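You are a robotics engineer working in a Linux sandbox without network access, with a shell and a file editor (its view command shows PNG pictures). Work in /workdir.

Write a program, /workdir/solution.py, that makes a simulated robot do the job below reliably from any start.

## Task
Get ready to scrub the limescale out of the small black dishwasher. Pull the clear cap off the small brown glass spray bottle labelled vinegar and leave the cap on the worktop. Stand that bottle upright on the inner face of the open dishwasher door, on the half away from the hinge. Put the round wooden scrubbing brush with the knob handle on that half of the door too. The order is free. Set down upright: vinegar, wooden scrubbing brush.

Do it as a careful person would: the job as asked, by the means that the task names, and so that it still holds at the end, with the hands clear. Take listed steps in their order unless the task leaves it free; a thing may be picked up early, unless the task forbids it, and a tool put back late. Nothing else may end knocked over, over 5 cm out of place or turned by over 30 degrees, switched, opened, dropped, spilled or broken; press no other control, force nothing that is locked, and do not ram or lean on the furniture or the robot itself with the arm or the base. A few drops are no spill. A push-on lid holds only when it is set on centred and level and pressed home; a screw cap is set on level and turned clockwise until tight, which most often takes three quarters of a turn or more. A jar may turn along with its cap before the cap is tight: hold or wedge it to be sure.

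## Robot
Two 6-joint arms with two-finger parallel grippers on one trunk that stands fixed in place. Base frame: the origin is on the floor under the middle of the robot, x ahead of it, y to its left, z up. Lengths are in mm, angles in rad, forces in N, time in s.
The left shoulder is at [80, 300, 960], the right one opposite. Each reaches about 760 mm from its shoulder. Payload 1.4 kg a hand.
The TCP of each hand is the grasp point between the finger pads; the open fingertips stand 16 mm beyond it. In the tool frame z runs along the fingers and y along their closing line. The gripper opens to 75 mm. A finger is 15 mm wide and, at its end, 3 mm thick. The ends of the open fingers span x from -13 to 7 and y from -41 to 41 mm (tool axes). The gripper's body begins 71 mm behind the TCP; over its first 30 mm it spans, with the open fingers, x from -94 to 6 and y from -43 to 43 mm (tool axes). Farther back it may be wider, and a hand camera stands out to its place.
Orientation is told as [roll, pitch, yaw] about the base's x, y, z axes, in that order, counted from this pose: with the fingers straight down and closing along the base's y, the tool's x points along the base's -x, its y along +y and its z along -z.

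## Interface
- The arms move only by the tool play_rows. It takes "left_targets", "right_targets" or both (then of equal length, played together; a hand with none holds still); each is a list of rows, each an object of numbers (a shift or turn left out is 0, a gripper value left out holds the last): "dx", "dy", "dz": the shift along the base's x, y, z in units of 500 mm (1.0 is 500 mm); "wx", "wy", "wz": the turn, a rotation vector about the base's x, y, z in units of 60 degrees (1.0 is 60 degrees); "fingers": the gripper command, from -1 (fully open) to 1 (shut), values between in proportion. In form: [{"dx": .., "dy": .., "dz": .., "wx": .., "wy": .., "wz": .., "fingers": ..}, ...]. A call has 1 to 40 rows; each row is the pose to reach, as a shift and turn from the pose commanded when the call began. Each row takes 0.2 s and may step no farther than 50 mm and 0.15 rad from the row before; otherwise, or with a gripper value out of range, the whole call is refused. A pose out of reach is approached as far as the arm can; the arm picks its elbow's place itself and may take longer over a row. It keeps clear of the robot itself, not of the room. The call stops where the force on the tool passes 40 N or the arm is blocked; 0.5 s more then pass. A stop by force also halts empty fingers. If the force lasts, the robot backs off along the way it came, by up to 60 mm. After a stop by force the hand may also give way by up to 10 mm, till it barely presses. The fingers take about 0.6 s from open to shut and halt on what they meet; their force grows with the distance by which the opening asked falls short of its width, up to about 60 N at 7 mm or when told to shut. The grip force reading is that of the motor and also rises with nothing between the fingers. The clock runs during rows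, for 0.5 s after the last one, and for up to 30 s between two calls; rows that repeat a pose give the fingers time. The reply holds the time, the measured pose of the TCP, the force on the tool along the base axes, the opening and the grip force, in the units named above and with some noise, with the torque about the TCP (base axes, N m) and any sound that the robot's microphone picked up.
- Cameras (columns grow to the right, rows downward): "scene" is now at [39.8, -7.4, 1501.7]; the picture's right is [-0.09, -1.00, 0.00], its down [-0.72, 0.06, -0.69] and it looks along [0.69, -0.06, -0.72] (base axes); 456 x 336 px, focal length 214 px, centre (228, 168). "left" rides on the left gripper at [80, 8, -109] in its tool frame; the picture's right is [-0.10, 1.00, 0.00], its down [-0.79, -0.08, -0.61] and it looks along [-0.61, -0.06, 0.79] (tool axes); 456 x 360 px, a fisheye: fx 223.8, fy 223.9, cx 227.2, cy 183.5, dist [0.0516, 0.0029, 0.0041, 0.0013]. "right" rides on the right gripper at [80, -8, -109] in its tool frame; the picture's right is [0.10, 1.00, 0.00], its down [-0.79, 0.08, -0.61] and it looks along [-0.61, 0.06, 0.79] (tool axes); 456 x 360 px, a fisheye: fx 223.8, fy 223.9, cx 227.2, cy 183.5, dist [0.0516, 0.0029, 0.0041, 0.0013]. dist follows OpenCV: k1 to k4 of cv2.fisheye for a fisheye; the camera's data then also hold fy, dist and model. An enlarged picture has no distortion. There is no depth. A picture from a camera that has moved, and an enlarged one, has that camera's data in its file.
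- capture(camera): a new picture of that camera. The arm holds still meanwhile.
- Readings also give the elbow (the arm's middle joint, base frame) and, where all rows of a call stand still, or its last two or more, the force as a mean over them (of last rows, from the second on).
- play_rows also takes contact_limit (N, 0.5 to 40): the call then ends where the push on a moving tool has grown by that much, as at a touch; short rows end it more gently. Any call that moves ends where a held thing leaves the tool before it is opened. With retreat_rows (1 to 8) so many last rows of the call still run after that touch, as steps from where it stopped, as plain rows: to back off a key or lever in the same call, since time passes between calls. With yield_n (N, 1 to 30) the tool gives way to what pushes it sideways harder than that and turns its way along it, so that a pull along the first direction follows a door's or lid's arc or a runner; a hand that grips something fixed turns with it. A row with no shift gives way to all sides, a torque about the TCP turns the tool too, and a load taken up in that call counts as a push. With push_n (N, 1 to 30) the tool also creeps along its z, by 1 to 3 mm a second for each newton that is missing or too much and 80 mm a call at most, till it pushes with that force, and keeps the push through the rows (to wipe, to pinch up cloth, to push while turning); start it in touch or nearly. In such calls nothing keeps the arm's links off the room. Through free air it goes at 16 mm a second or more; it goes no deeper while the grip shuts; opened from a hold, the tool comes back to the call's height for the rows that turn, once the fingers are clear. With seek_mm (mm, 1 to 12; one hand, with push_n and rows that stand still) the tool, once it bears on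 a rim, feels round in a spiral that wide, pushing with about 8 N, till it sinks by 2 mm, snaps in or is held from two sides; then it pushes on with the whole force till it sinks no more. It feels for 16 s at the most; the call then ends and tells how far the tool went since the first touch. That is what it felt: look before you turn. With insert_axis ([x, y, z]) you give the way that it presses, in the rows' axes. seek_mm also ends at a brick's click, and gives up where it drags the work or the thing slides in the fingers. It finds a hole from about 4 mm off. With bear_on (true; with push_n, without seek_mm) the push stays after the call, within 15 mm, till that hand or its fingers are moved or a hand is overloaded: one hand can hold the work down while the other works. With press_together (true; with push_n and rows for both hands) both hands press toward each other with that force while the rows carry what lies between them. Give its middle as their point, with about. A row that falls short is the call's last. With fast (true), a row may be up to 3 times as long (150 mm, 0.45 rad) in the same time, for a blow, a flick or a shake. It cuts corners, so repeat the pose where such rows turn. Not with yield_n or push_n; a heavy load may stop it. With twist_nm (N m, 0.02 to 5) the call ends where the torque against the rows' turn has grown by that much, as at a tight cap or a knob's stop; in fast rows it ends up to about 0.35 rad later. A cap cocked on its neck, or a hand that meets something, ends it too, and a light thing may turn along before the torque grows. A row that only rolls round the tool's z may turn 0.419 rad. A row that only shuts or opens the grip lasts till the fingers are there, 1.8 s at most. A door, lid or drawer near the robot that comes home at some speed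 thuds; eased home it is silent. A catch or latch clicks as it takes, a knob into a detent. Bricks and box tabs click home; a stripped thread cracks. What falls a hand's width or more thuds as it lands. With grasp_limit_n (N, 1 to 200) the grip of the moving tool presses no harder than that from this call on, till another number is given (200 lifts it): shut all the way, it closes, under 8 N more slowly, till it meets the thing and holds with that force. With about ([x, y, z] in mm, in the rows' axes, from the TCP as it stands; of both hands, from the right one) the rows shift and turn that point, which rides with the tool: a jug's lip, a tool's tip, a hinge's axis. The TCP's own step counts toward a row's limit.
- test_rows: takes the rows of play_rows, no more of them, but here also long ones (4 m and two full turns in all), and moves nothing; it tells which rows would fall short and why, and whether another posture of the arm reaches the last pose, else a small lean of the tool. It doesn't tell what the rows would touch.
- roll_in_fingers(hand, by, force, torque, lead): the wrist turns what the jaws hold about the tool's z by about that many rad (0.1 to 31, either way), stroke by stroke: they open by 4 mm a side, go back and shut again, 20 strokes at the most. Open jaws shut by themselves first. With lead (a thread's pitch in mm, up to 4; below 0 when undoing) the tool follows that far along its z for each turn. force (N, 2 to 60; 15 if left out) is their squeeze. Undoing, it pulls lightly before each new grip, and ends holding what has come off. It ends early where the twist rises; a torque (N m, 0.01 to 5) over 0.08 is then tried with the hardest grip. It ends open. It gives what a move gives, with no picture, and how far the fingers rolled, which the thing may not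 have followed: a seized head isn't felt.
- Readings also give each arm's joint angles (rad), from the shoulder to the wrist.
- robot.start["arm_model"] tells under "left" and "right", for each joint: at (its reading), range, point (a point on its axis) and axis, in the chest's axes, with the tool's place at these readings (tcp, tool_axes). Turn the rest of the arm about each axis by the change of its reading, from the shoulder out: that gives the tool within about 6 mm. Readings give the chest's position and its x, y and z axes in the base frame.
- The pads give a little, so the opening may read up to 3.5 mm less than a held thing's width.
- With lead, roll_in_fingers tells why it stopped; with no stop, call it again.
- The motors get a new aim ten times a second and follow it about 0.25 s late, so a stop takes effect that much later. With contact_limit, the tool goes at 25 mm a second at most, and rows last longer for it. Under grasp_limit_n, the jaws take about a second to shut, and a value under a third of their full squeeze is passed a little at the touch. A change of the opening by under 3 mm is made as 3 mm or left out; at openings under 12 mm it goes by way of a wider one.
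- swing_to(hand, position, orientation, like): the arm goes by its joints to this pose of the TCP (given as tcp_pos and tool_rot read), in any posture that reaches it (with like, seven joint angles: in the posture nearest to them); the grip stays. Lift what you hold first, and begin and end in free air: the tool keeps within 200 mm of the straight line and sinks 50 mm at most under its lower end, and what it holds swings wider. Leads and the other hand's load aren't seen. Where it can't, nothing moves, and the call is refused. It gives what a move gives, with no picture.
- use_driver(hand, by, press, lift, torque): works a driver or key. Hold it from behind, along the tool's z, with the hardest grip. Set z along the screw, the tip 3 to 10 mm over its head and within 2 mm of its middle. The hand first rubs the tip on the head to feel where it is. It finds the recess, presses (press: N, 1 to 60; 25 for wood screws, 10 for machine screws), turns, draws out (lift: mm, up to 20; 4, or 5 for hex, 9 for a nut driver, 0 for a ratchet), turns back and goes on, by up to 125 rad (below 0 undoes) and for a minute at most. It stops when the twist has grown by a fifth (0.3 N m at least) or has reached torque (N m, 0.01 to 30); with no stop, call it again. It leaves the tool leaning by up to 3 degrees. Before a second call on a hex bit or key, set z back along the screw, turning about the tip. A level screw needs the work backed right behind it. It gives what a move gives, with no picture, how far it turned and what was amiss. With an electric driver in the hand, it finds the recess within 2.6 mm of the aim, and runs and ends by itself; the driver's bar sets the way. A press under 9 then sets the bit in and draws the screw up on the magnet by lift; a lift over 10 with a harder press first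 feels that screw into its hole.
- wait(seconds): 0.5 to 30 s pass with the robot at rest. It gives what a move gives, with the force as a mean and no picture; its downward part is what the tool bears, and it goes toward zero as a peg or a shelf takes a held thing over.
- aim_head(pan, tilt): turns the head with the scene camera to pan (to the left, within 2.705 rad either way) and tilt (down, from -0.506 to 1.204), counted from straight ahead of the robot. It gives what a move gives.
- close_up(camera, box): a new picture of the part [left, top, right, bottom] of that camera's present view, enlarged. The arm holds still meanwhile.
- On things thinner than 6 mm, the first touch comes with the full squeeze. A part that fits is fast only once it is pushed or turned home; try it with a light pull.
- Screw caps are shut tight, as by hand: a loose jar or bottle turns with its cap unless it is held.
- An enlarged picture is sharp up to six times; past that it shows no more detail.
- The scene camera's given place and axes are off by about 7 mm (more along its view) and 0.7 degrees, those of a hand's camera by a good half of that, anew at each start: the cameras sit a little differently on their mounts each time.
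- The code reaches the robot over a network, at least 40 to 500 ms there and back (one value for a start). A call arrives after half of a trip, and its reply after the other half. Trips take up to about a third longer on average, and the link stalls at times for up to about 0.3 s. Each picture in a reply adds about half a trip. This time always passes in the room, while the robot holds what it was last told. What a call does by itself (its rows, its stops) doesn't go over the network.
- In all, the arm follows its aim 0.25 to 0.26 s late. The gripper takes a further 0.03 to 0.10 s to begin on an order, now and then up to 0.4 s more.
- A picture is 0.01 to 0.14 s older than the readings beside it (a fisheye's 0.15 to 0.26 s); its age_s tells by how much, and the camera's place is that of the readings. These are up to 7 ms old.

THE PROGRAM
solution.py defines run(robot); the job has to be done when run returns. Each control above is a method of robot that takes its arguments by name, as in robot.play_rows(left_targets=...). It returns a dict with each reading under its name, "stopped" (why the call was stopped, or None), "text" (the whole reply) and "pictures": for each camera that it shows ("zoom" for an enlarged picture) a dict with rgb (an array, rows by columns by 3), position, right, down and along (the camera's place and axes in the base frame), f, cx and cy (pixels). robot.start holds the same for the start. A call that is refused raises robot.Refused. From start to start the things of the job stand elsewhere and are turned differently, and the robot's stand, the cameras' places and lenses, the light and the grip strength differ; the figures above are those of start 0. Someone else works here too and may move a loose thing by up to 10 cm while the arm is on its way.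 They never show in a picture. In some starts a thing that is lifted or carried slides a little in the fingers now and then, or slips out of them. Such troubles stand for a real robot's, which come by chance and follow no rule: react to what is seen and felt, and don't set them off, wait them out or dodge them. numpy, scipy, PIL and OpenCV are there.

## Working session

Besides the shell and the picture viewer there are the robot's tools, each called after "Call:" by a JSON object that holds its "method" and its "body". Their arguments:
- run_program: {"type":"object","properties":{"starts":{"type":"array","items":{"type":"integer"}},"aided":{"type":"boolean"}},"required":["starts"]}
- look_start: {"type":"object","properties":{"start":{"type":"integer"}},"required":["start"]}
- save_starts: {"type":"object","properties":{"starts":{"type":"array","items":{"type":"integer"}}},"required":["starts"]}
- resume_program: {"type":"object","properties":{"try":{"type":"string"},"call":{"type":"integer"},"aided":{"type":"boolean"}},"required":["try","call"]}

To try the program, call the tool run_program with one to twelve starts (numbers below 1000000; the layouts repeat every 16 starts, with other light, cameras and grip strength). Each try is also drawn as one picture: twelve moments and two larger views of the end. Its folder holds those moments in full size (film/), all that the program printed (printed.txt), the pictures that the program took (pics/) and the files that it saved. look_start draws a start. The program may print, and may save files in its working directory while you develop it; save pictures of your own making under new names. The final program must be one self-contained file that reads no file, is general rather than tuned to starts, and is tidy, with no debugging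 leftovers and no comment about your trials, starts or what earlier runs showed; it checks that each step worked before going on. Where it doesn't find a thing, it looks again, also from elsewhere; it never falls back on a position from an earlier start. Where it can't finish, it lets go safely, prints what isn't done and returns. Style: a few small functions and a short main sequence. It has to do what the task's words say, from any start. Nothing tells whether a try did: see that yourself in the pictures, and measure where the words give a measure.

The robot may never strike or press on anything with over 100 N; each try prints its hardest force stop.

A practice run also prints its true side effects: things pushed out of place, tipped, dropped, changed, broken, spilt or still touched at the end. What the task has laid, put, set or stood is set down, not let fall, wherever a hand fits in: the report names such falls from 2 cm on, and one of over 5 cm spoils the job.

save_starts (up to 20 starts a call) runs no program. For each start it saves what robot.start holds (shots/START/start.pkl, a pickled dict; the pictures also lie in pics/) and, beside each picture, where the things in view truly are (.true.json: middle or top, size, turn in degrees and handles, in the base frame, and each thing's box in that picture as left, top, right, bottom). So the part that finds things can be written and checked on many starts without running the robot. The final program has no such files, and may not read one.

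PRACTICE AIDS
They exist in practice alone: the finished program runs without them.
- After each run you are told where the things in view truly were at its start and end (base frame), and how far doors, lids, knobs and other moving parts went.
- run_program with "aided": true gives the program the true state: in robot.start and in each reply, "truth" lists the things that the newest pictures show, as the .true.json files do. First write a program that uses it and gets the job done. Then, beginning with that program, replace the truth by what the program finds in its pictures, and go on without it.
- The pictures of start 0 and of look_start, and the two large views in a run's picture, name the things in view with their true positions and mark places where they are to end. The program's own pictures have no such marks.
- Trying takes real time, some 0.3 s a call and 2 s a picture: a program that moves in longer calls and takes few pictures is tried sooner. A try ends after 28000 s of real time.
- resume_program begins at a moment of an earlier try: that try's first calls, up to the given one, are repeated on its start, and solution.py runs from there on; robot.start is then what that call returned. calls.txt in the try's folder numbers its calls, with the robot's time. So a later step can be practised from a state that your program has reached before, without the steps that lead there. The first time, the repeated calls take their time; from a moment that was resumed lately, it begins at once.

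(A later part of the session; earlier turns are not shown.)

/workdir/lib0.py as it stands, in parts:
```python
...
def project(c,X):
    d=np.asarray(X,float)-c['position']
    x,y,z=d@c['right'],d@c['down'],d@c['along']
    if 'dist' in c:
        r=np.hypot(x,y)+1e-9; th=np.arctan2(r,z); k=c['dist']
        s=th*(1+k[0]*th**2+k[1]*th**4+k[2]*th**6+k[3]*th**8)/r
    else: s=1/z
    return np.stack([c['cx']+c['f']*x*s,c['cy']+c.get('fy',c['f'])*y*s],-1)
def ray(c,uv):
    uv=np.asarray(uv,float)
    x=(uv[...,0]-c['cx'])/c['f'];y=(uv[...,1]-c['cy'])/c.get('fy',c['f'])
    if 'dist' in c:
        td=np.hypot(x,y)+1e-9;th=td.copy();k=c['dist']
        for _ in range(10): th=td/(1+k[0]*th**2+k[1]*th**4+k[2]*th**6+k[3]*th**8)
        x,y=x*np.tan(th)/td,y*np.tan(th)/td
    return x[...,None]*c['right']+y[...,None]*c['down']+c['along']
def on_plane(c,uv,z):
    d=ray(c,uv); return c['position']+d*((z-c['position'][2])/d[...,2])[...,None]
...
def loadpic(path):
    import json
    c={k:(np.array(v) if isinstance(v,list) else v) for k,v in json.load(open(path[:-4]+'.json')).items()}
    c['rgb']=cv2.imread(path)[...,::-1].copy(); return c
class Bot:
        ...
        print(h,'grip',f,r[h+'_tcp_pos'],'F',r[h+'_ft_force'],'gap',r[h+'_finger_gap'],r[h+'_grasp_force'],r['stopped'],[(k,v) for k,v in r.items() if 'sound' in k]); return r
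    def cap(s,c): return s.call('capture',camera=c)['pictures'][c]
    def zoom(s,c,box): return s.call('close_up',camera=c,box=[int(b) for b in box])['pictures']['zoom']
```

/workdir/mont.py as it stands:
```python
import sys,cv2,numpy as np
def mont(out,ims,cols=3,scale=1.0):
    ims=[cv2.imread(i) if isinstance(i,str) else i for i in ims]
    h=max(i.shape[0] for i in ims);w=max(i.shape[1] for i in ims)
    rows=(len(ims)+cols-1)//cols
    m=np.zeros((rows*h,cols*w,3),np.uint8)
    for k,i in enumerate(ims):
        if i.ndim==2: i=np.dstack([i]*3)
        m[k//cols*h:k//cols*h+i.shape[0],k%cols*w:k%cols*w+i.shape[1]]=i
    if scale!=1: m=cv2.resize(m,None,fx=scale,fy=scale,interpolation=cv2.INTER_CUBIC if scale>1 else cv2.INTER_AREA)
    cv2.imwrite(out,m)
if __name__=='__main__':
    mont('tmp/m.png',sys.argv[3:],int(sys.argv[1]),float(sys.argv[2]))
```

Call:
{"method": "run_program", "body": {"starts": [1], "aided": true}}

```text
start 1: the program ran to its end; ended at 48 s after 50 calls; force stops 0; side effects: none; picture: runs/004_start1/film.png
truly, at the start (base frame, mm): vinegar mister middle [651.0, -243.0, 915.0], turned 86.0 degrees; open dishwasher door top [555.0, 251.0, 1008.0], turned 0.0 degrees; wooden scrubbing brush middle [600.0, -150.0, 907.0], turned 0.0 degrees; vinegar mister cap middle [651.0, -243.0, 978.0], turned 86.0 degrees; vinegar mister button middle [651.0, -243.0, 981.0], slid to -0.0 (shut 0.0, open 4.0); dishwasher door middle [631.0, 250.0, 987.0], turned to 89.0 degrees (shut 0.0, open 89.0)
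truly, at the end (base frame, mm): vinegar mister middle [651.0, -243.0, 915.0], turned 86.0 degrees; open dishwasher door top [555.0, 251.0, 1008.0], turned 0.0 degrees; wooden scrubbing brush middle [600.0, -150.0, 907.0], turned 0.0 degrees; dishwasher door middle [631.0, 250.0, 987.0], turned to 89.0 degrees (shut 0.0, open 89.0); vinegar mister button middle [651.0, -243.0, 981.0], slid to -0.0 (shut 0.0, open 4.0); vinegar mister cap middle [651.0, -243.0, 978.0], turned 86.0 degrees
truly, parts that move: vinegar mister button slides from 0 (shut) to 4 (open) mm: -0 at the start, -0 to -0 on the way, -0 at the end; dishwasher door turns from 0 (shut) to 89 (open) degrees: 89 at the start, 89 to 89 on the way, 89 at the end; top kitchen unit drawer slides from 0 (shut) to 655 (open) mm: 0 at the start, 0 to 0 on the way, 0 at the end; power key slides from 0 (shut) to 2 (open) mm: -0 at the start, -0 to -0 on the way, -0 at the end; start key slides from 0 (shut) to 2 (open) mm: -0 at the start, -0 to -0 on the way, -0 at the end; second kitchen unit drawer slides from 0 (shut) to 655 (open) mm: 0 at the start, 0 to 0 on the way, 0 at the end
gap 75.1 0.0 None []
right move [ 513. -174. 1010.] err [-3.4 -2.6  0.5] [ 0.2 -0.3 -0.5] F [-4.6, -1.6, -1.7] gap 75.1 0.1 None []
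right move [ 513. -174. 1010.] err [1.5 1.  1.5] [ 0.2 -0.5 -0. ] F [-4.1, -2.6, -2.4] gap 75.1 0.1 None []
right move [ 542. -166.  950.] err [2.4 1.5 7.2] [-0.1 -0.5  0.1] F [0.5, -0.1, 1.9] gap 75.1 0.1 None []
right move [ 542. -166.  950.] err [-0.2  1.3 -1.4] [-0.2  0.2  0.3] F [1.6, 0.7, 2.0] gap 75.1 0.1 None []
right move [ 542. -166.  965.] err [  0.2   0.4 -10.5] [-0.4  1.1  0.3] F [2.6, 1.0, -2.4] gap 75.1 0.1 None []
right move [ 542. -166.  965.] err [0.6 0.1 0.3] [ 0.1  0.  -0.2] F [3.0, 0.9, -0.9] gap 75.1 0.0 None []
right move [ 513. -174.  975.] err [-0.9  0.1  0.2] [ 0.1  0.2 -0. ] F [4.1, -0.3, -0.5] gap 75.1 0.0 None []
right move [ 513. -174.  975.] err [-0.8 -0.8  0.1] [ 0.1  0.2 -0.1] F [2.3, 0.7, 0.2] gap 75.1 0.1 None []
right move [ 450 -300 1010] err [-0.8  0.6  3.1] [ 0.  -1.3  0.2] F [-6.8, 2.0, -5.0] gap 75.1 0.0 None []
right move [ 561. -252. 1010.] err [ 0.5 -2.9  2.6] [ 0.  -0.3 -0.5] F [-5.3, -0.6, -2.9] gap 75.1 0.1 None []
right move [ 561. -252. 1010.] err [0.2 0.1 0.1] [-0.2  0.3  0. ] F [-3.6, -0.3, -1.5] gap 75.1 0.1 None []
right move [ 591. -249.  950.] err [0.7 0.4 5. ] [ 0.  -0.1  0.2] F [0.2, 0.5, 0.9] gap 75.1 0.0 None []
right move [ 591. -249.  950.] err [-0.3  0.5 -0.5] [-0.1 -0.2  0.1] F [0.2, -0.8, 3.1] gap 75.1 0.1 None []
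right move [ 591. -249.  965.] err [  1.1   0.6 -11.4] [-0.2  1.3  0.2] F [5.6, -0.5, -0.5] gap 75.1 0.1 None []
right move [ 591. -249.  965.] err [-0.6 -0.2 -1.7] [-0.   0.1  0.1] F [3.7, -0.1, -1.5] gap 75.1 0.0 None []
right move [ 561. -252.  975.] err [1.  0.1 2. ] [0.1 0.  0. ] F [5.4, 0.6, -0.6] gap 75.1 0.0 None []
right move [ 561. -252.  975.] err [-0.7  0.3  0. ] [0.1 0.  0. ] F [4.1, -0.7, -1.1] gap 75.1 0.1 None []
right move [ 450 -300 1010] err [-1.4  1.5 -2. ] [-0.2 -0.1  0.1] F [-0.4, 1.0, -2.6] gap 75.1 0.2 None []
right move [ 400 -300 1100] err [ 1.4 -1.   0.8] [-0.4 -0.2 -0. ] F [0.5, -1.2, -2.5] gap 75.1 0.0 None []
right grip -1 [401.4, -300.9, 1100.8] F [-0.3, -0.1, -2.6] gap 75.1 0.0 None []
right grip 0 [401.4, -301.3, 1101.0] F [0.3, -0.8, -1.4] gap 38.0 0.0 None []
right grip 1 [401.1, -300.8, 1100.9] F [-0.4, -1.4, -2.3] gap 0.0 44.4 None []
right move [ 330    0 1150] err [-1.1 -2.4  4.1] [ 0.4  0.6 -0.6] F [-1.8, -2.1, -0.8] gap 0.0 44.5 None []
right grip -1 [328.8, -2.2, 1154.1] F [-2.0, -2.4, -1.2] gap 74.9 0.1 None []
```

```bash
cd /workdir; ls runs runs/004_start1; python3 -c "
from lib0 import *
from mont import mont
log=pickle.load(open('runs/004_start1/log.pkl','rb'))
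ims=[]
for pose,c,z,o in log:
    im=np.ascontiguousarray(z['rgb'][...,::-1])
    if np.ndim(o):
        for h in (860,954 if o[2]<910 else 993):
            u=project(z,[o[0],o[1],h]); cv2.drawMarker(im,(int(u[0]),int(u[1])),(0,255,0),0,9)
    p,R=pose
    g=75 if np.ndim(o) else o
    for X in ([0,0,0],[0,g/2,16],[0,-g/2,16],[7,g/2,16],[7,-g/2,16]):
        u=project(z,p+R@X); cv2.drawMarker(im,(int(u[0]),int(u[1])),(0,0,255),0,7)
    ims.append(im[::-1,::-1])
import glob
ims.append(sorted(glob.glob('runs/004_start1/pics/*zoom.png'))[-1])
mont('tmp/m.png',ims,4)
"
```

```text
runs:
002_start1
003_start0
004_start1

runs/004_start1:
calls.txt
film
film.png
log.pkl
pics
printed.txt
solution.py
```

View /workdir/tmp/m.png

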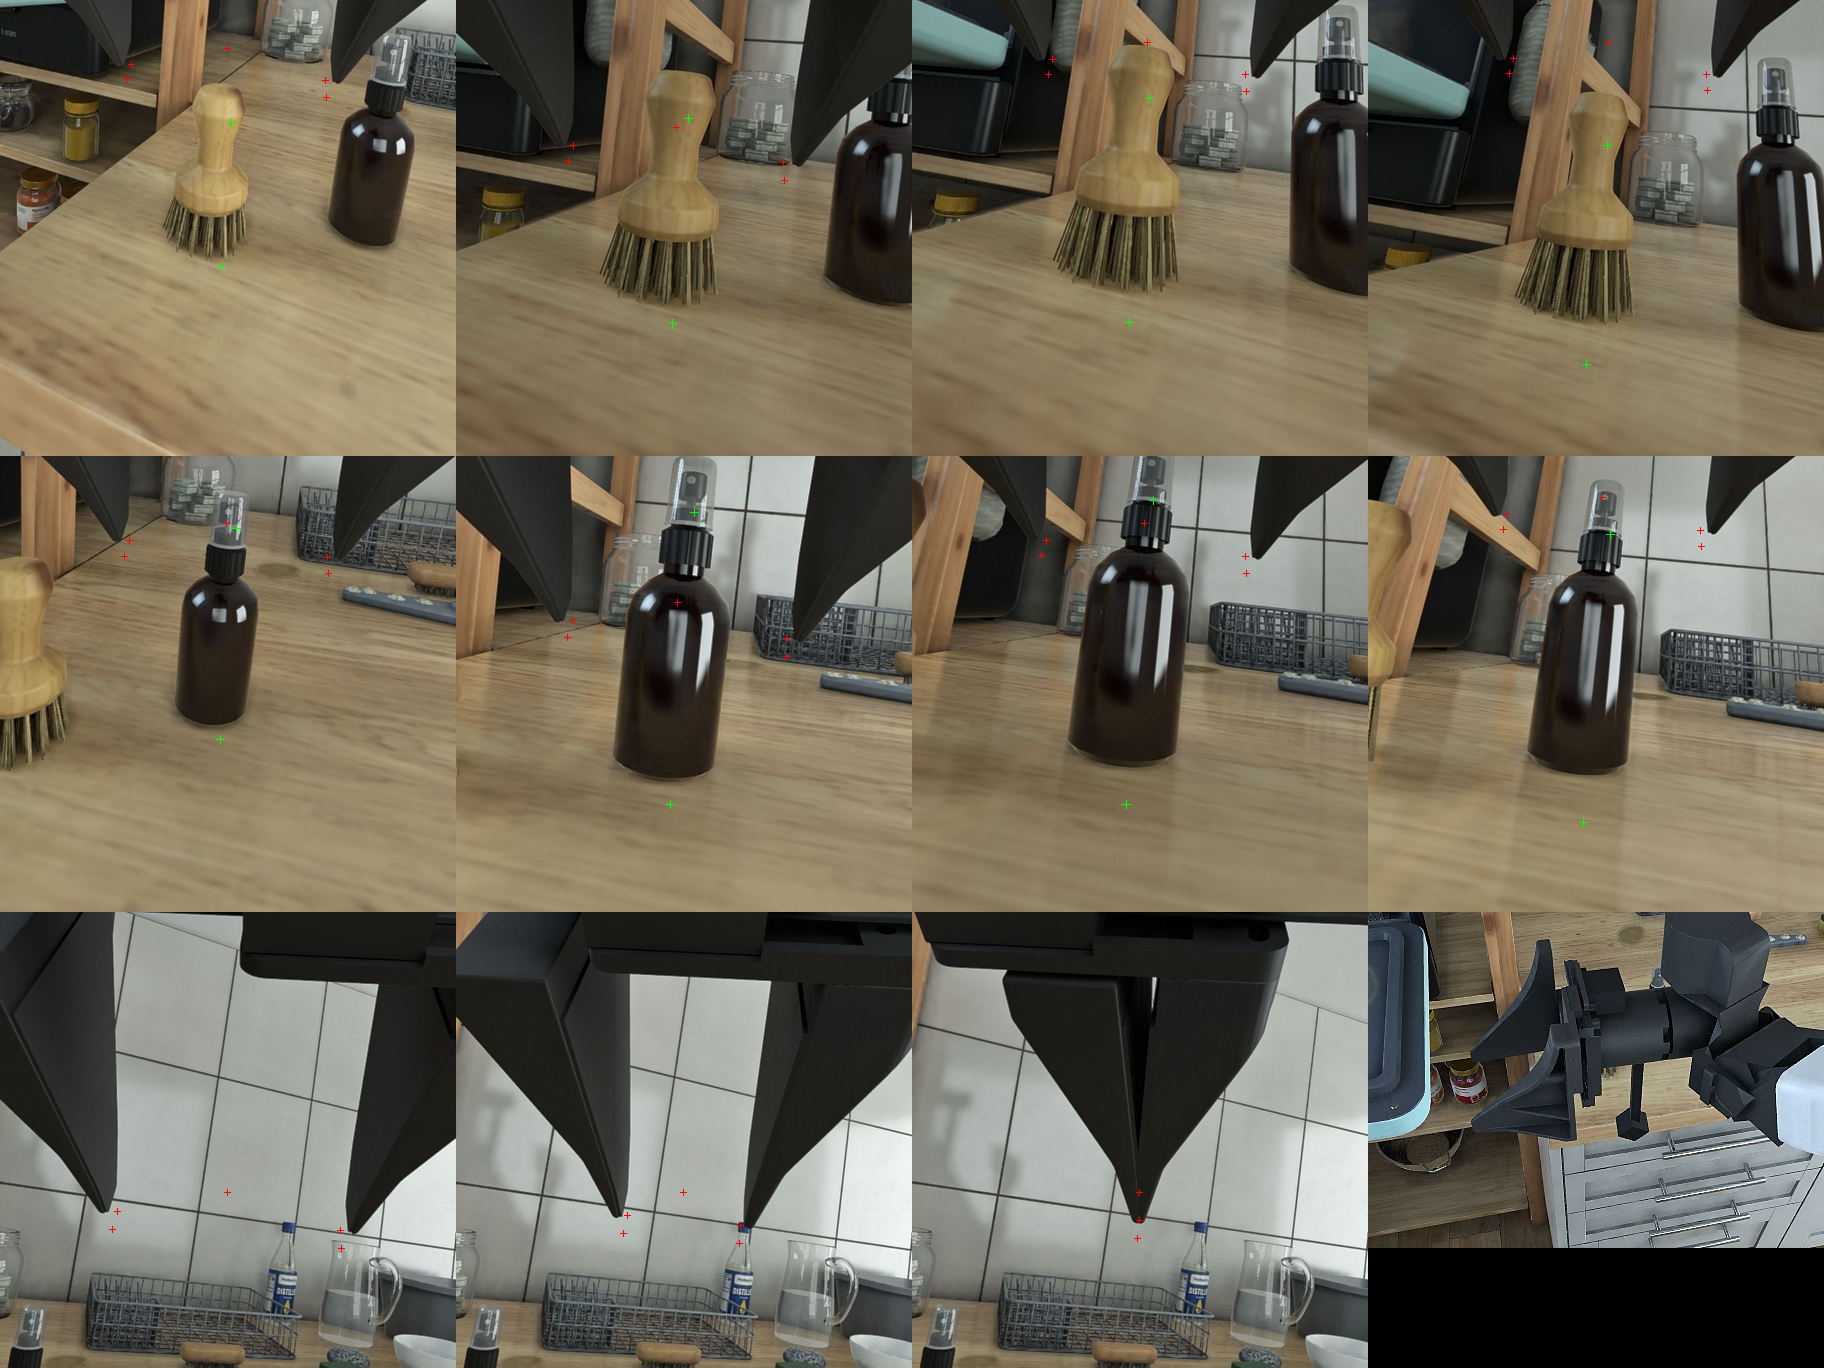

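```bash
cd /workdir; cat > fit0.py <<'E'
from lib0 import *
from scipy.ndimage import map_coordinates
from scipy.optimize import least_squares
def unit(v): return v/np.linalg.norm(v,axis=-1,keepdims=True)
def samples(profile,step=2.5):
    P=np.array(profile,float); out=[]
    ang=np.arctan2(-np.diff(P[:,0]),np.diff(P[:,1]))
    for i in range(len(P)-1):
        n=max(1,int(round(np.linalg.norm(P[i+1]-P[i])/step)))
        for t in (np.arange(n)+.5)/n: out.append([*(P[i]*(1-t)+P[i+1]*t),ang[i],i+t])
    return np.array(out)
def outline(profile,foot,axis,eye):
    """3D contour points and normals"""
    S=samples(profile); P=np.array(profile,float)
    e=eye-foot; H=e@axis; u=e-H*axis; D=np.linalg.norm(u); u/=D; v=np.cross(axis,u)
    r,h,a,idx=S.T
    c=(r+np.tan(a)*(h-H))/D
    ok=np.abs(c)<1
    rows=[np.c_[r,h,a,np.arccos(np.clip(c,-1,1)),idx][ok]]
    ang=np.arctan2(-np.diff(P[:,0]),np.diff(P[:,1]))
    for i in range(1,len(P)-1):
        if ang[i]>ang[i-1]:
            th=(np.arange(int(P[i,0]*np.pi/2.5))+.5)*2.5/P[i,0]
            aa=np.arctan((D*np.cos(th)-P[i,0])/(P[i,1]-H))
            k=(aa>ang[i-1])&(aa<ang[i])
            rows.append(np.c_[np.full(k.sum(),P[i,0]),np.full(k.sum(),P[i,1]),aa[k],th[k],np.full(k.sum(),i)])
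    Q=np.vstack(rows); Q=np.vstack([Q,Q*[1,1,1,-1,1]])
    r,h,a,th,idx=Q.T
    rad=np.cos(th)[:,None]*u+np.sin(th)[:,None]*v
    X=foot+r[:,None]*rad+h[:,None]*axis; N=np.cos(a)[:,None]*rad+np.sin(a)[:,None]*axis
    # keep outer contour only
    d=unit(X+N*0.7-eye); T=(X+N*0.7-foot)[:,None]+d[:,None]*np.linspace(-50,50,41)[:,None]
    hh=T@axis; rr=np.linalg.norm(T-hh[...,None]*axis,axis=-1)
    vis=~(rr<np.interp(hh,P[:,1],P[:,0],left=0,right=0)).any(1)
    return X[vis],N[vis],idx[vis]
def lab(c,s=1.0):
    im=cv2.cvtColor(np.asarray(c['rgb'],np.float32)/255,cv2.COLOR_RGB2Lab)
    return cv2.GaussianBlur(im,(0,0),s)
def samp(im,uv): 
    sh=uv.shape[:-1]; uv=uv.reshape(-1,sh[-1],2).astype(np.float32)-0.5
    return cv2.remap(im,uv[...,0],uv[...,1],cv2.INTER_LINEAR,borderMode=cv2.BORDER_REPLICATE).reshape(*sh,-1)
def edges(im,c,X,N,w):
    uv=project(c,X); n=unit(project(c,X+N*.5)-uv)
    t=np.arange(-w,w+.1,.25)
    L=uv[:,None]+n[:,None]*t[:,None]
    g=np.linalg.norm(samp(im,L+n[:,None])-samp(im,L-n[:,None]),axis=-1)
    k=(g*np.exp(-.5*(t/w)**2)).argmax(1)
    ins=(uv>2).all(1)&(uv<np.array(im.shape[1::-1])-2).all(1)
    return uv+n*t[k][:,None],n,np.minimum(1,g[np.arange(len(k)),k]/5)*ins
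def fit(c,profile,foot,axis,ws=(14,10,7,5,4,3,3)):
    im=lab(c)
    for w in ws:
        X,N,idx=outline(profile,foot,axis,c['position'])
        E,n,wt=edges(im,c,X,N,w); mid=foot+60*axis
        def res(x): return np.r_[((project(c,Rot.from_rotvec(x[3:]/100).apply(X-mid)+mid+x[:3])-E)*n).sum(1)*wt,x*0.05]
        s=least_squares(res,np.zeros(6),loss='cauchy',f_scale=w/4); R=Rot.from_rotvec(s.x[3:]/100)
        foot=R.apply(foot-mid)+mid+s.x[:3]; axis=R.apply(axis)
    return foot,axis,idx,-s.fun[:-6]*np.linalg.norm(mid-c['position'])/c['f'],wt
def draw(c,profile,foot,axis,k=2):
    im=cv2.resize(np.ascontiguousarray(c['rgb'][...,::-1]),None,fx=k,fy=k,interpolation=cv2.INTER_CUBIC)
    for u in project(c,outline(profile,foot,axis,c['position'])[0]): cv2.circle(im,(int(u[0]*k),int(u[1]*k)),1,(0,255,0),-1)
    return im
E
cat > t1.py <<'E'
from fit0 import *
from mont import mont
np.set_printoptions(precision=1,suppress=True,linewidth=200)
BO=[(0,0),(20,0),(22.5,3),(22.5,35),(22.5,66),(21,73),(17,79),(12,83),(9,85),(9,89),(11.5,89.1),(11.5,104),(10,104.1),(9.5,131),(8.5,133),(0,133)]
BR=[(0,0),(24,0),(19,24),(21,24.5),(22,27),(22,36),(19,42),(12,49),(10,54),(11,64),(14,76),(15,82),(13,90),(8,94),(0,94)]
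log=pickle.load(open('runs/004_start1/log.pkl','rb'))
# rough pixel of foot and top in the flipped montage
clk=[((205,235),(220,86)),((202,283),(226,70)),((203,275),(233,43)),((205,308),(233,90)),((210,252),(230,36)),((208,305),(238,-2)),((210,298),(240,-12)),((210,307),(240,22))]
items=[]
for (pose,c,z,o),(a,b) in zip(log[:8],clk):
    Hh=94 if o[2]<910 else 133
    ra,rb=ray(z,455-np.array(a)),ray(z,455-np.array(b))
    ax=Rot.from_rotvec(-pose[1][:,1]*np.radians(4)).apply(UP)
    s=np.linalg.lstsq(np.c_[-ra,rb],ax*Hh,rcond=None)[0]
    items.append([z,o[2]<910,z['position']+ra*s[0],unit(rb*s[1]-ra*s[0]),np.r_[o[:2],860],pose])
items.append([loadpic('runs/003_start0/pics/001_zoom.png'),False,None,UP,np.array([757,-175,860]),None]); items[-1][2]=on_plane(items[-1][0],np.array([257,292])/1.2,860)
items.append([loadpic('runs/003_start0/pics/002_zoom.png'),True,None,UP,np.array([600,-200,860]),None]); items[-1][2]=on_plane(items[-1][0],np.array([799-547,277])/1.2,860)
prof={True:np.array(BR,float),False:np.array(BO,float)}
for it in range(6):
    acc={True:[],False:[]}
    for I in items:
        I[2],I[3],idx,r,wt=fit(I[0],prof[I[1]],I[2],I[3],*(((4,3,3),) if it else ())); acc[I[1]].append(np.c_[idx,r][wt>.5])
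    for k in prof:
        A=np.vstack(acc[k]); P=prof[k]; ang=np.arctan2(-np.diff(P[:,0]),np.diff(P[:,1])); Q=P.copy()
        for i in range(1,len(P)-1):
            m=np.abs(A[:,0]-i)<.5
            if m.sum()>3:
                a=(ang[i]+ang[i-1])/2; d=np.median(A[m,1])*.8
                Q[i,0]+=d*np.cos(a)
                if 1<i<len(P)-2 and min(P[i+1,1]-P[i,1],P[i,1]-P[i-1,1])>1: Q[i,1]+=d*np.sin(a)
        prof[k]=Q
for k in prof: print(np.round(prof[k],1).tolist())
ims=[]
for z,k,foot,ax,t,pose in items:
    print(k,foot-t,foot+ax*90-t-[0,0,90],np.degrees(ax[:2]))
    im=draw(z,prof[k],foot,ax); ims.append(im[::-1,::-1][:680,250:620] if pose else im[:,230:600])
mont('tmp/m.png',ims,5)
pickle.dump((items,prof),open('tmp/items.pkl','wb'))
E
python3 t1.py
```

```text
[[0.0, 0.0], [23.9, 0.0], [19.2, 24.0], [20.8, 24.5], [22.5, 26.9], [22.0, 36.0], [18.0, 41.2], [10.8, 48.3], [10.5, 54.0], [10.9, 64.0], [14.3, 75.9], [15.6, 82.0], [13.1, 90.1], [7.9, 94.0], [0.0, 94.0]]
[[0.0, 0.0], [19.7, 0.0], [22.5, 3.0], [22.8, 35.0], [22.9, 66.0], [21.2, 73.1], [16.8, 78.8], [11.9, 82.8], [8.8, 84.9], [8.5, 89.0], [11.5, 89.1], [11.2, 104.0], [10.2, 104.1], [9.5, 131.0], [8.7, 133.0], [0.0, 133.0]]
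True [-0.1 11.  21.4] [-2.2  7.6 21.3] [-1.3 -2.2]
True [-6.1  4.6 20.2] [-11.3   0.7  20. ] [-3.4 -2.5]
True [-3.4  4.5 22.2] [-18.   -0.7  20.8] [-9.3 -3.3]
True [-9.6  3.1 23.5] [-16.8   1.   23.1] [-4.6 -1.4]
False [ 7.6  9.  17.6] [ 2.4  5.9 17.4] [-3.4 -2. ]
False [-5.7  3.5 19.4] [ 3.7  4.2 18.9] [6.  0.4]
False [-4.   3.7 20.9] [-9.2  1.  20.7] [-3.3 -1.7]
False [-4.9  5.4 22.8] [-11.2   2.9  22.6] [-4.1 -1.6]
False [ 30.5  -1.8 -29.5] [ 38.5  -4.  -29.9] [ 5.1 -1.4]
True [-0.4  6.2  3.4] [-1.5  6.4  3.4] [-0.7  0.1]
```

View /workdir/tmp/m.png

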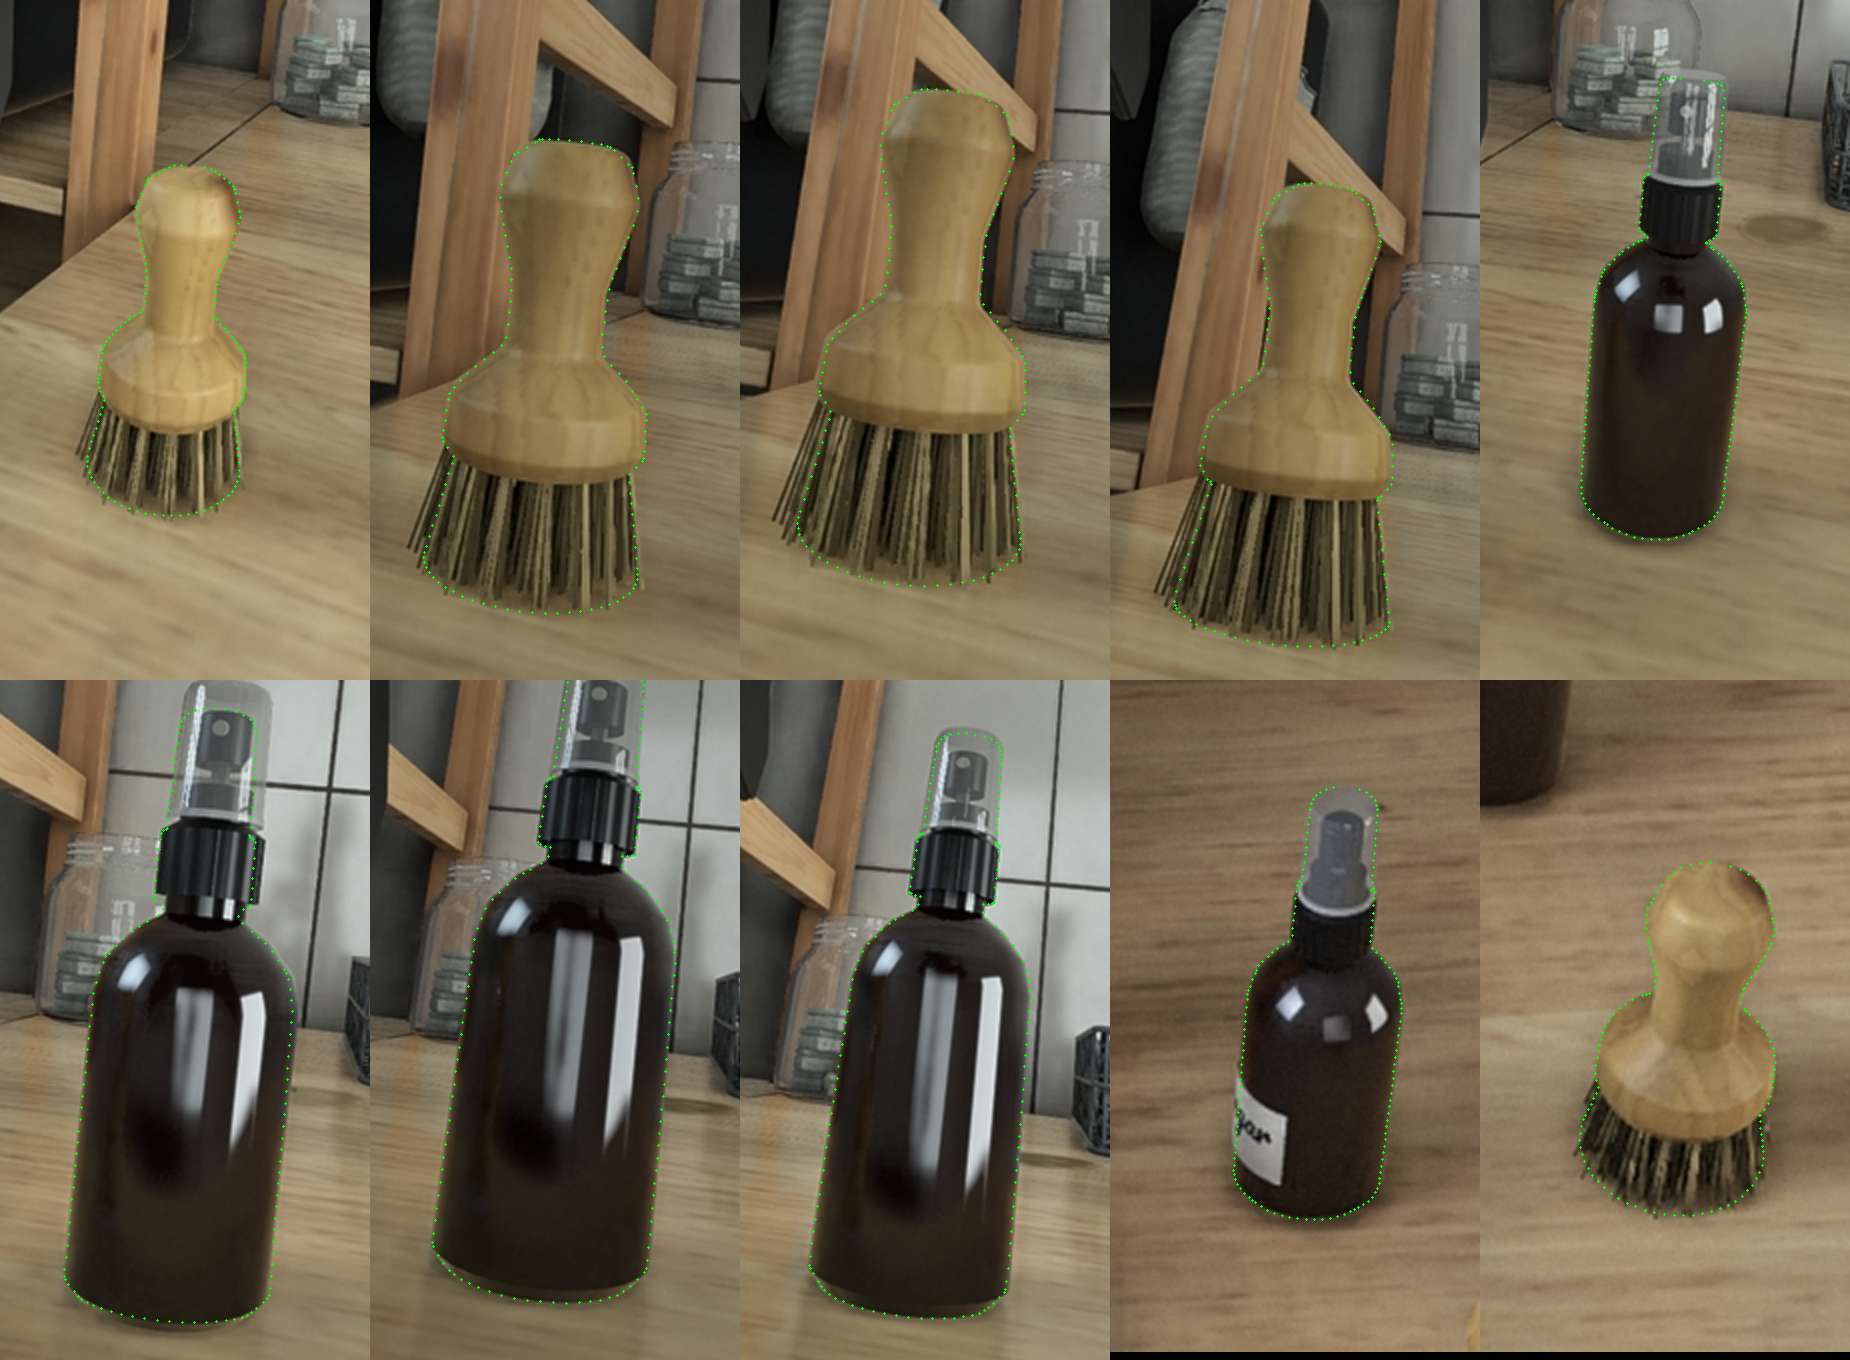

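```bash
cd /workdir; cat > t2.py <<'E'
from fit0 import *
from mont import mont
items,prof=pickle.load(open('tmp/items.pkl','rb'))
ims=[]
for i in (7,5,3,2):
    z,k,foot,ax,t,pose=items[i]
    mid=foot+50*ax; ax=unit(np.array([-np.radians(3.8),-np.radians(1.7),1])); foot=mid-50*ax
    v=unit(np.cross(ax,z['position']-foot)); s=8
    a,h=np.meshgrid(np.arange(-30,30,1/s),np.arange(145,-10,-1/s))
    im=samp(np.ascontiguousarray(z['rgb'][...,::-1]),project(z,foot+a[...,None]*v+h[...,None]*ax))
    im=((im/255.)**.6*255).astype(np.uint8)
    for hh in range(0,141,10):
        y=(145-hh)*s; im[y,::3]=(0,255,0); cv2.putText(im,str(hh),(0,y),0,.5,(0,255,255))
    for aa in range(-20,21,10): im[::3,(aa+30)*s]=(0,255,0)
    ims.append(im)
mont('tmp/m.png',ims,4)
E
python3 t2.py
```

```text
(no output)
```

View /workdir/tmp/m.png

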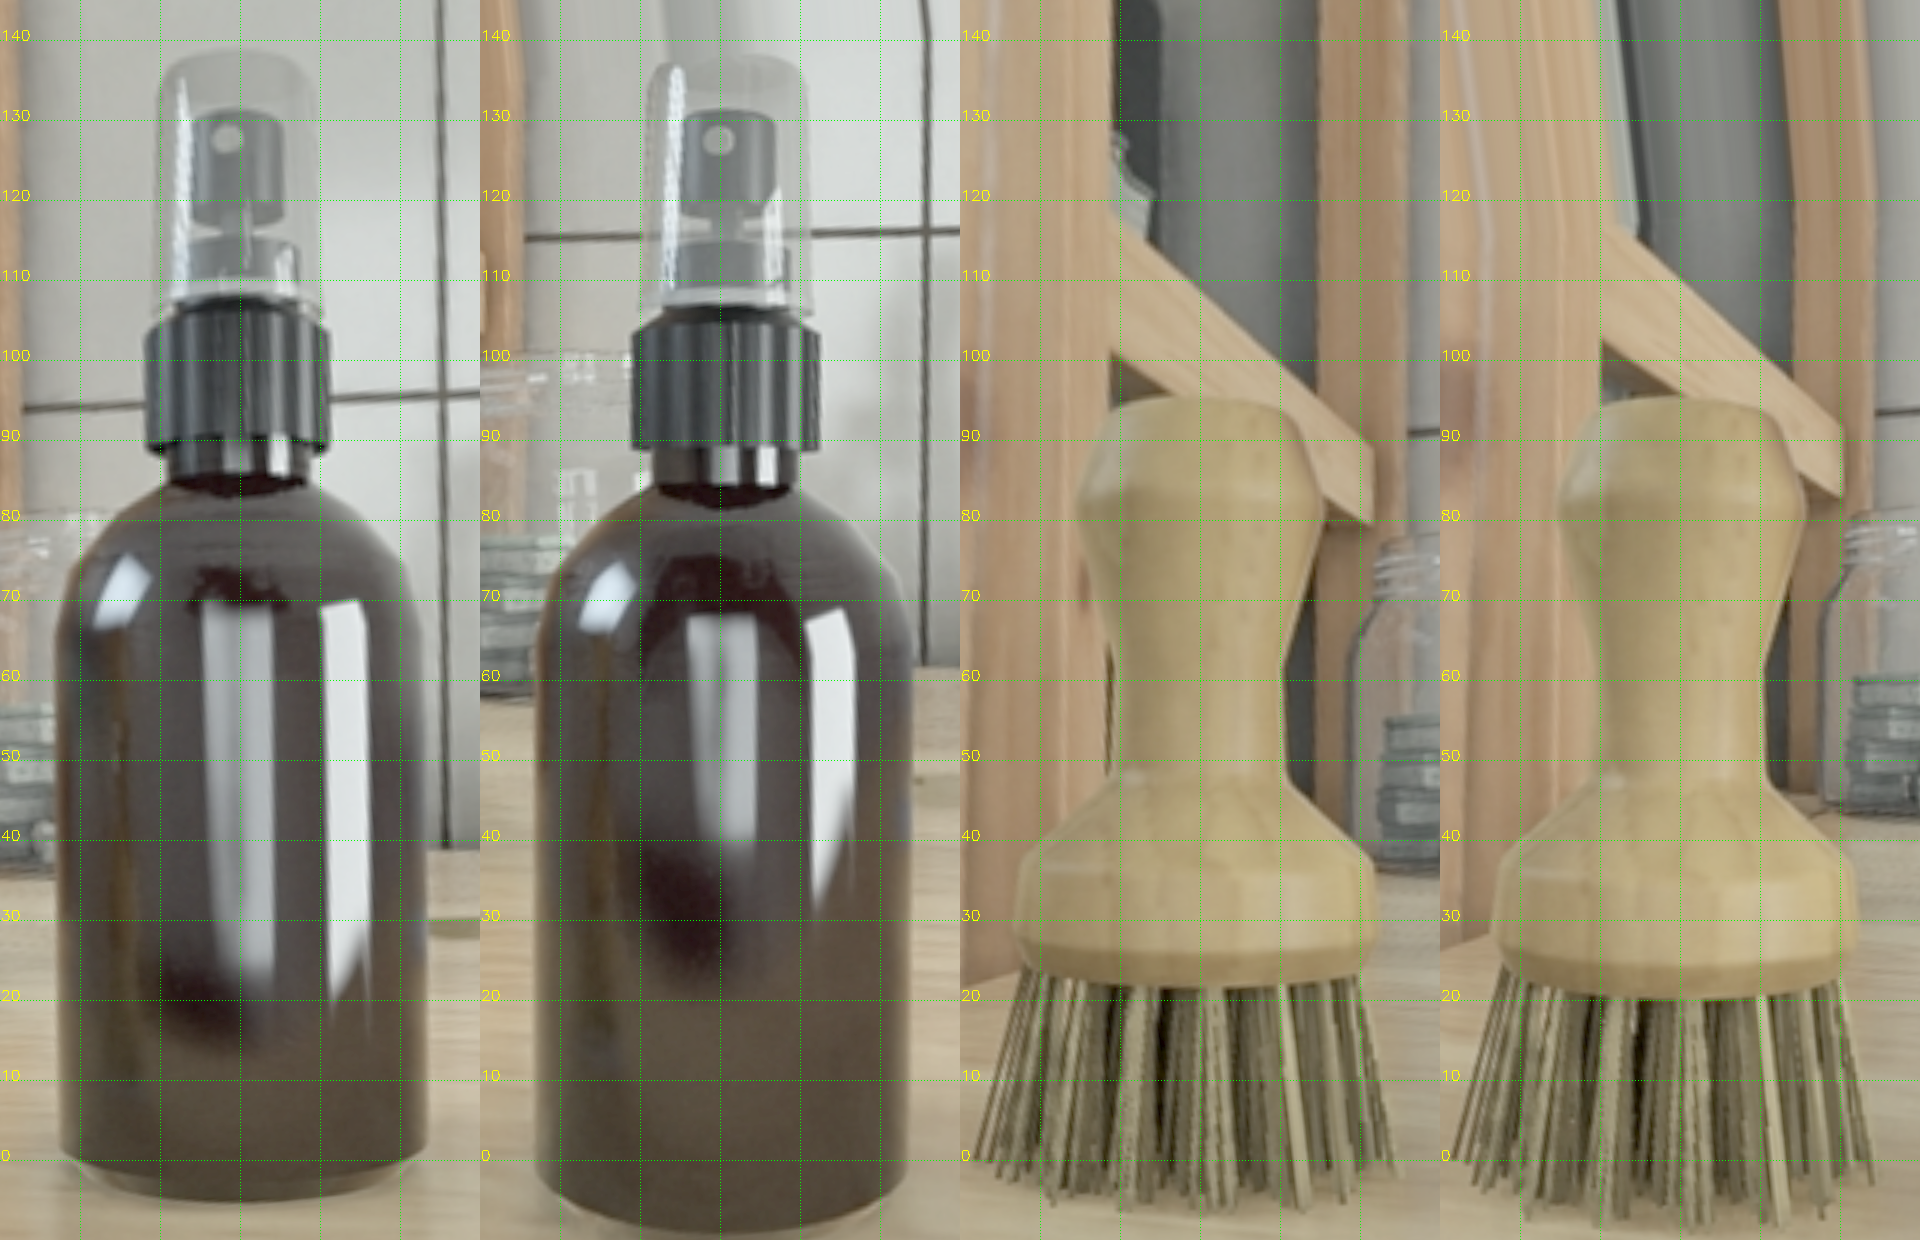

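```bash
cd /workdir; cat > t3.py <<'E'
from fit0 import *
from mont import mont
z=loadpic('runs/003_start0/pics/003_zoom.png')
s=2
y,x=np.meshgrid(np.arange(200,-200,-1/s),np.arange(280,-140,-1/s))
im=samp(np.ascontiguousarray(z['rgb'][...,::-1]),project(z,np.dstack([x+555,y+201,1008-x*0.0175])))
im=((im/255.)**.7*255).astype(np.uint8)
for xx in range(-100,280,50):
    im[(280-xx)*s,::4]=(0,255,0); cv2.putText(im,str(xx),(0,(280-xx)*s),0,.5,(0,255,255))
for yy in range(-150,200,50): im[::4,(200-yy)*s]=(0,255,0); cv2.putText(im,str(yy),((200-yy)*s,12),0,.5,(0,255,255))
ims=[im]
A=[]
for h in ('left','right'):
    st=np.array([pickle.load(open(f'shots/{s}/start.pkl','rb'))['pictures'][h]['rgb'] for s in range(16)]).astype(float)
    m=((st.mean(0)/255)**.6*255).astype(np.uint8)[140:350,30:430,::-1]
    A.append(cv2.resize(m,None,fx=2,fy=2,interpolation=cv2.INTER_CUBIC))
mont('tmp/m.png',[im,np.vstack(A)],2)
log=pickle.load(open('runs/004_start1/log.pkl','rb'))
# triangulate finger corners from open / half / shut views
np.set_printoptions(precision=1,suppress=True)
def tri(obs,side):
    M=[];b=[]
    for i,uv in obs:
        (p,R),c,zc,g=log[i]; d=unit(ray(zc,455.5-np.array(uv))@R); o=(zc['position']-p)@R+[0,side*(75-g)/2,0]
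        P=np.eye(3)-np.outer(d,d); M.append(P); b.append(P@o)
    return np.linalg.lstsq(np.vstack(M),np.hstack(b),rcond=None)[0]
print('tipL',tri([(8,(105,299)),(9,(619-456,304)),(10,(1136-912,310))],1))
print('tipR',tri([(8,(353,321)),(9,(749-456,315)),(10,(1140-912,310))],-1))
print('baseL',tri([(8,(114,102)),(9,(629-456,115))],1))
print('kinkR',tri([(8,(385,268)),(9,(785-456,260)),(10,(1167-912,255))],-1))
E
python3 t3.py
```

```text
tipL [ 7.  37.7  5.9]
tipR [  8.  -38.8   4.5]
baseL [-37.2  38.3 -33.3]
kinkR [ -2.  -46.1 -10.2]
```

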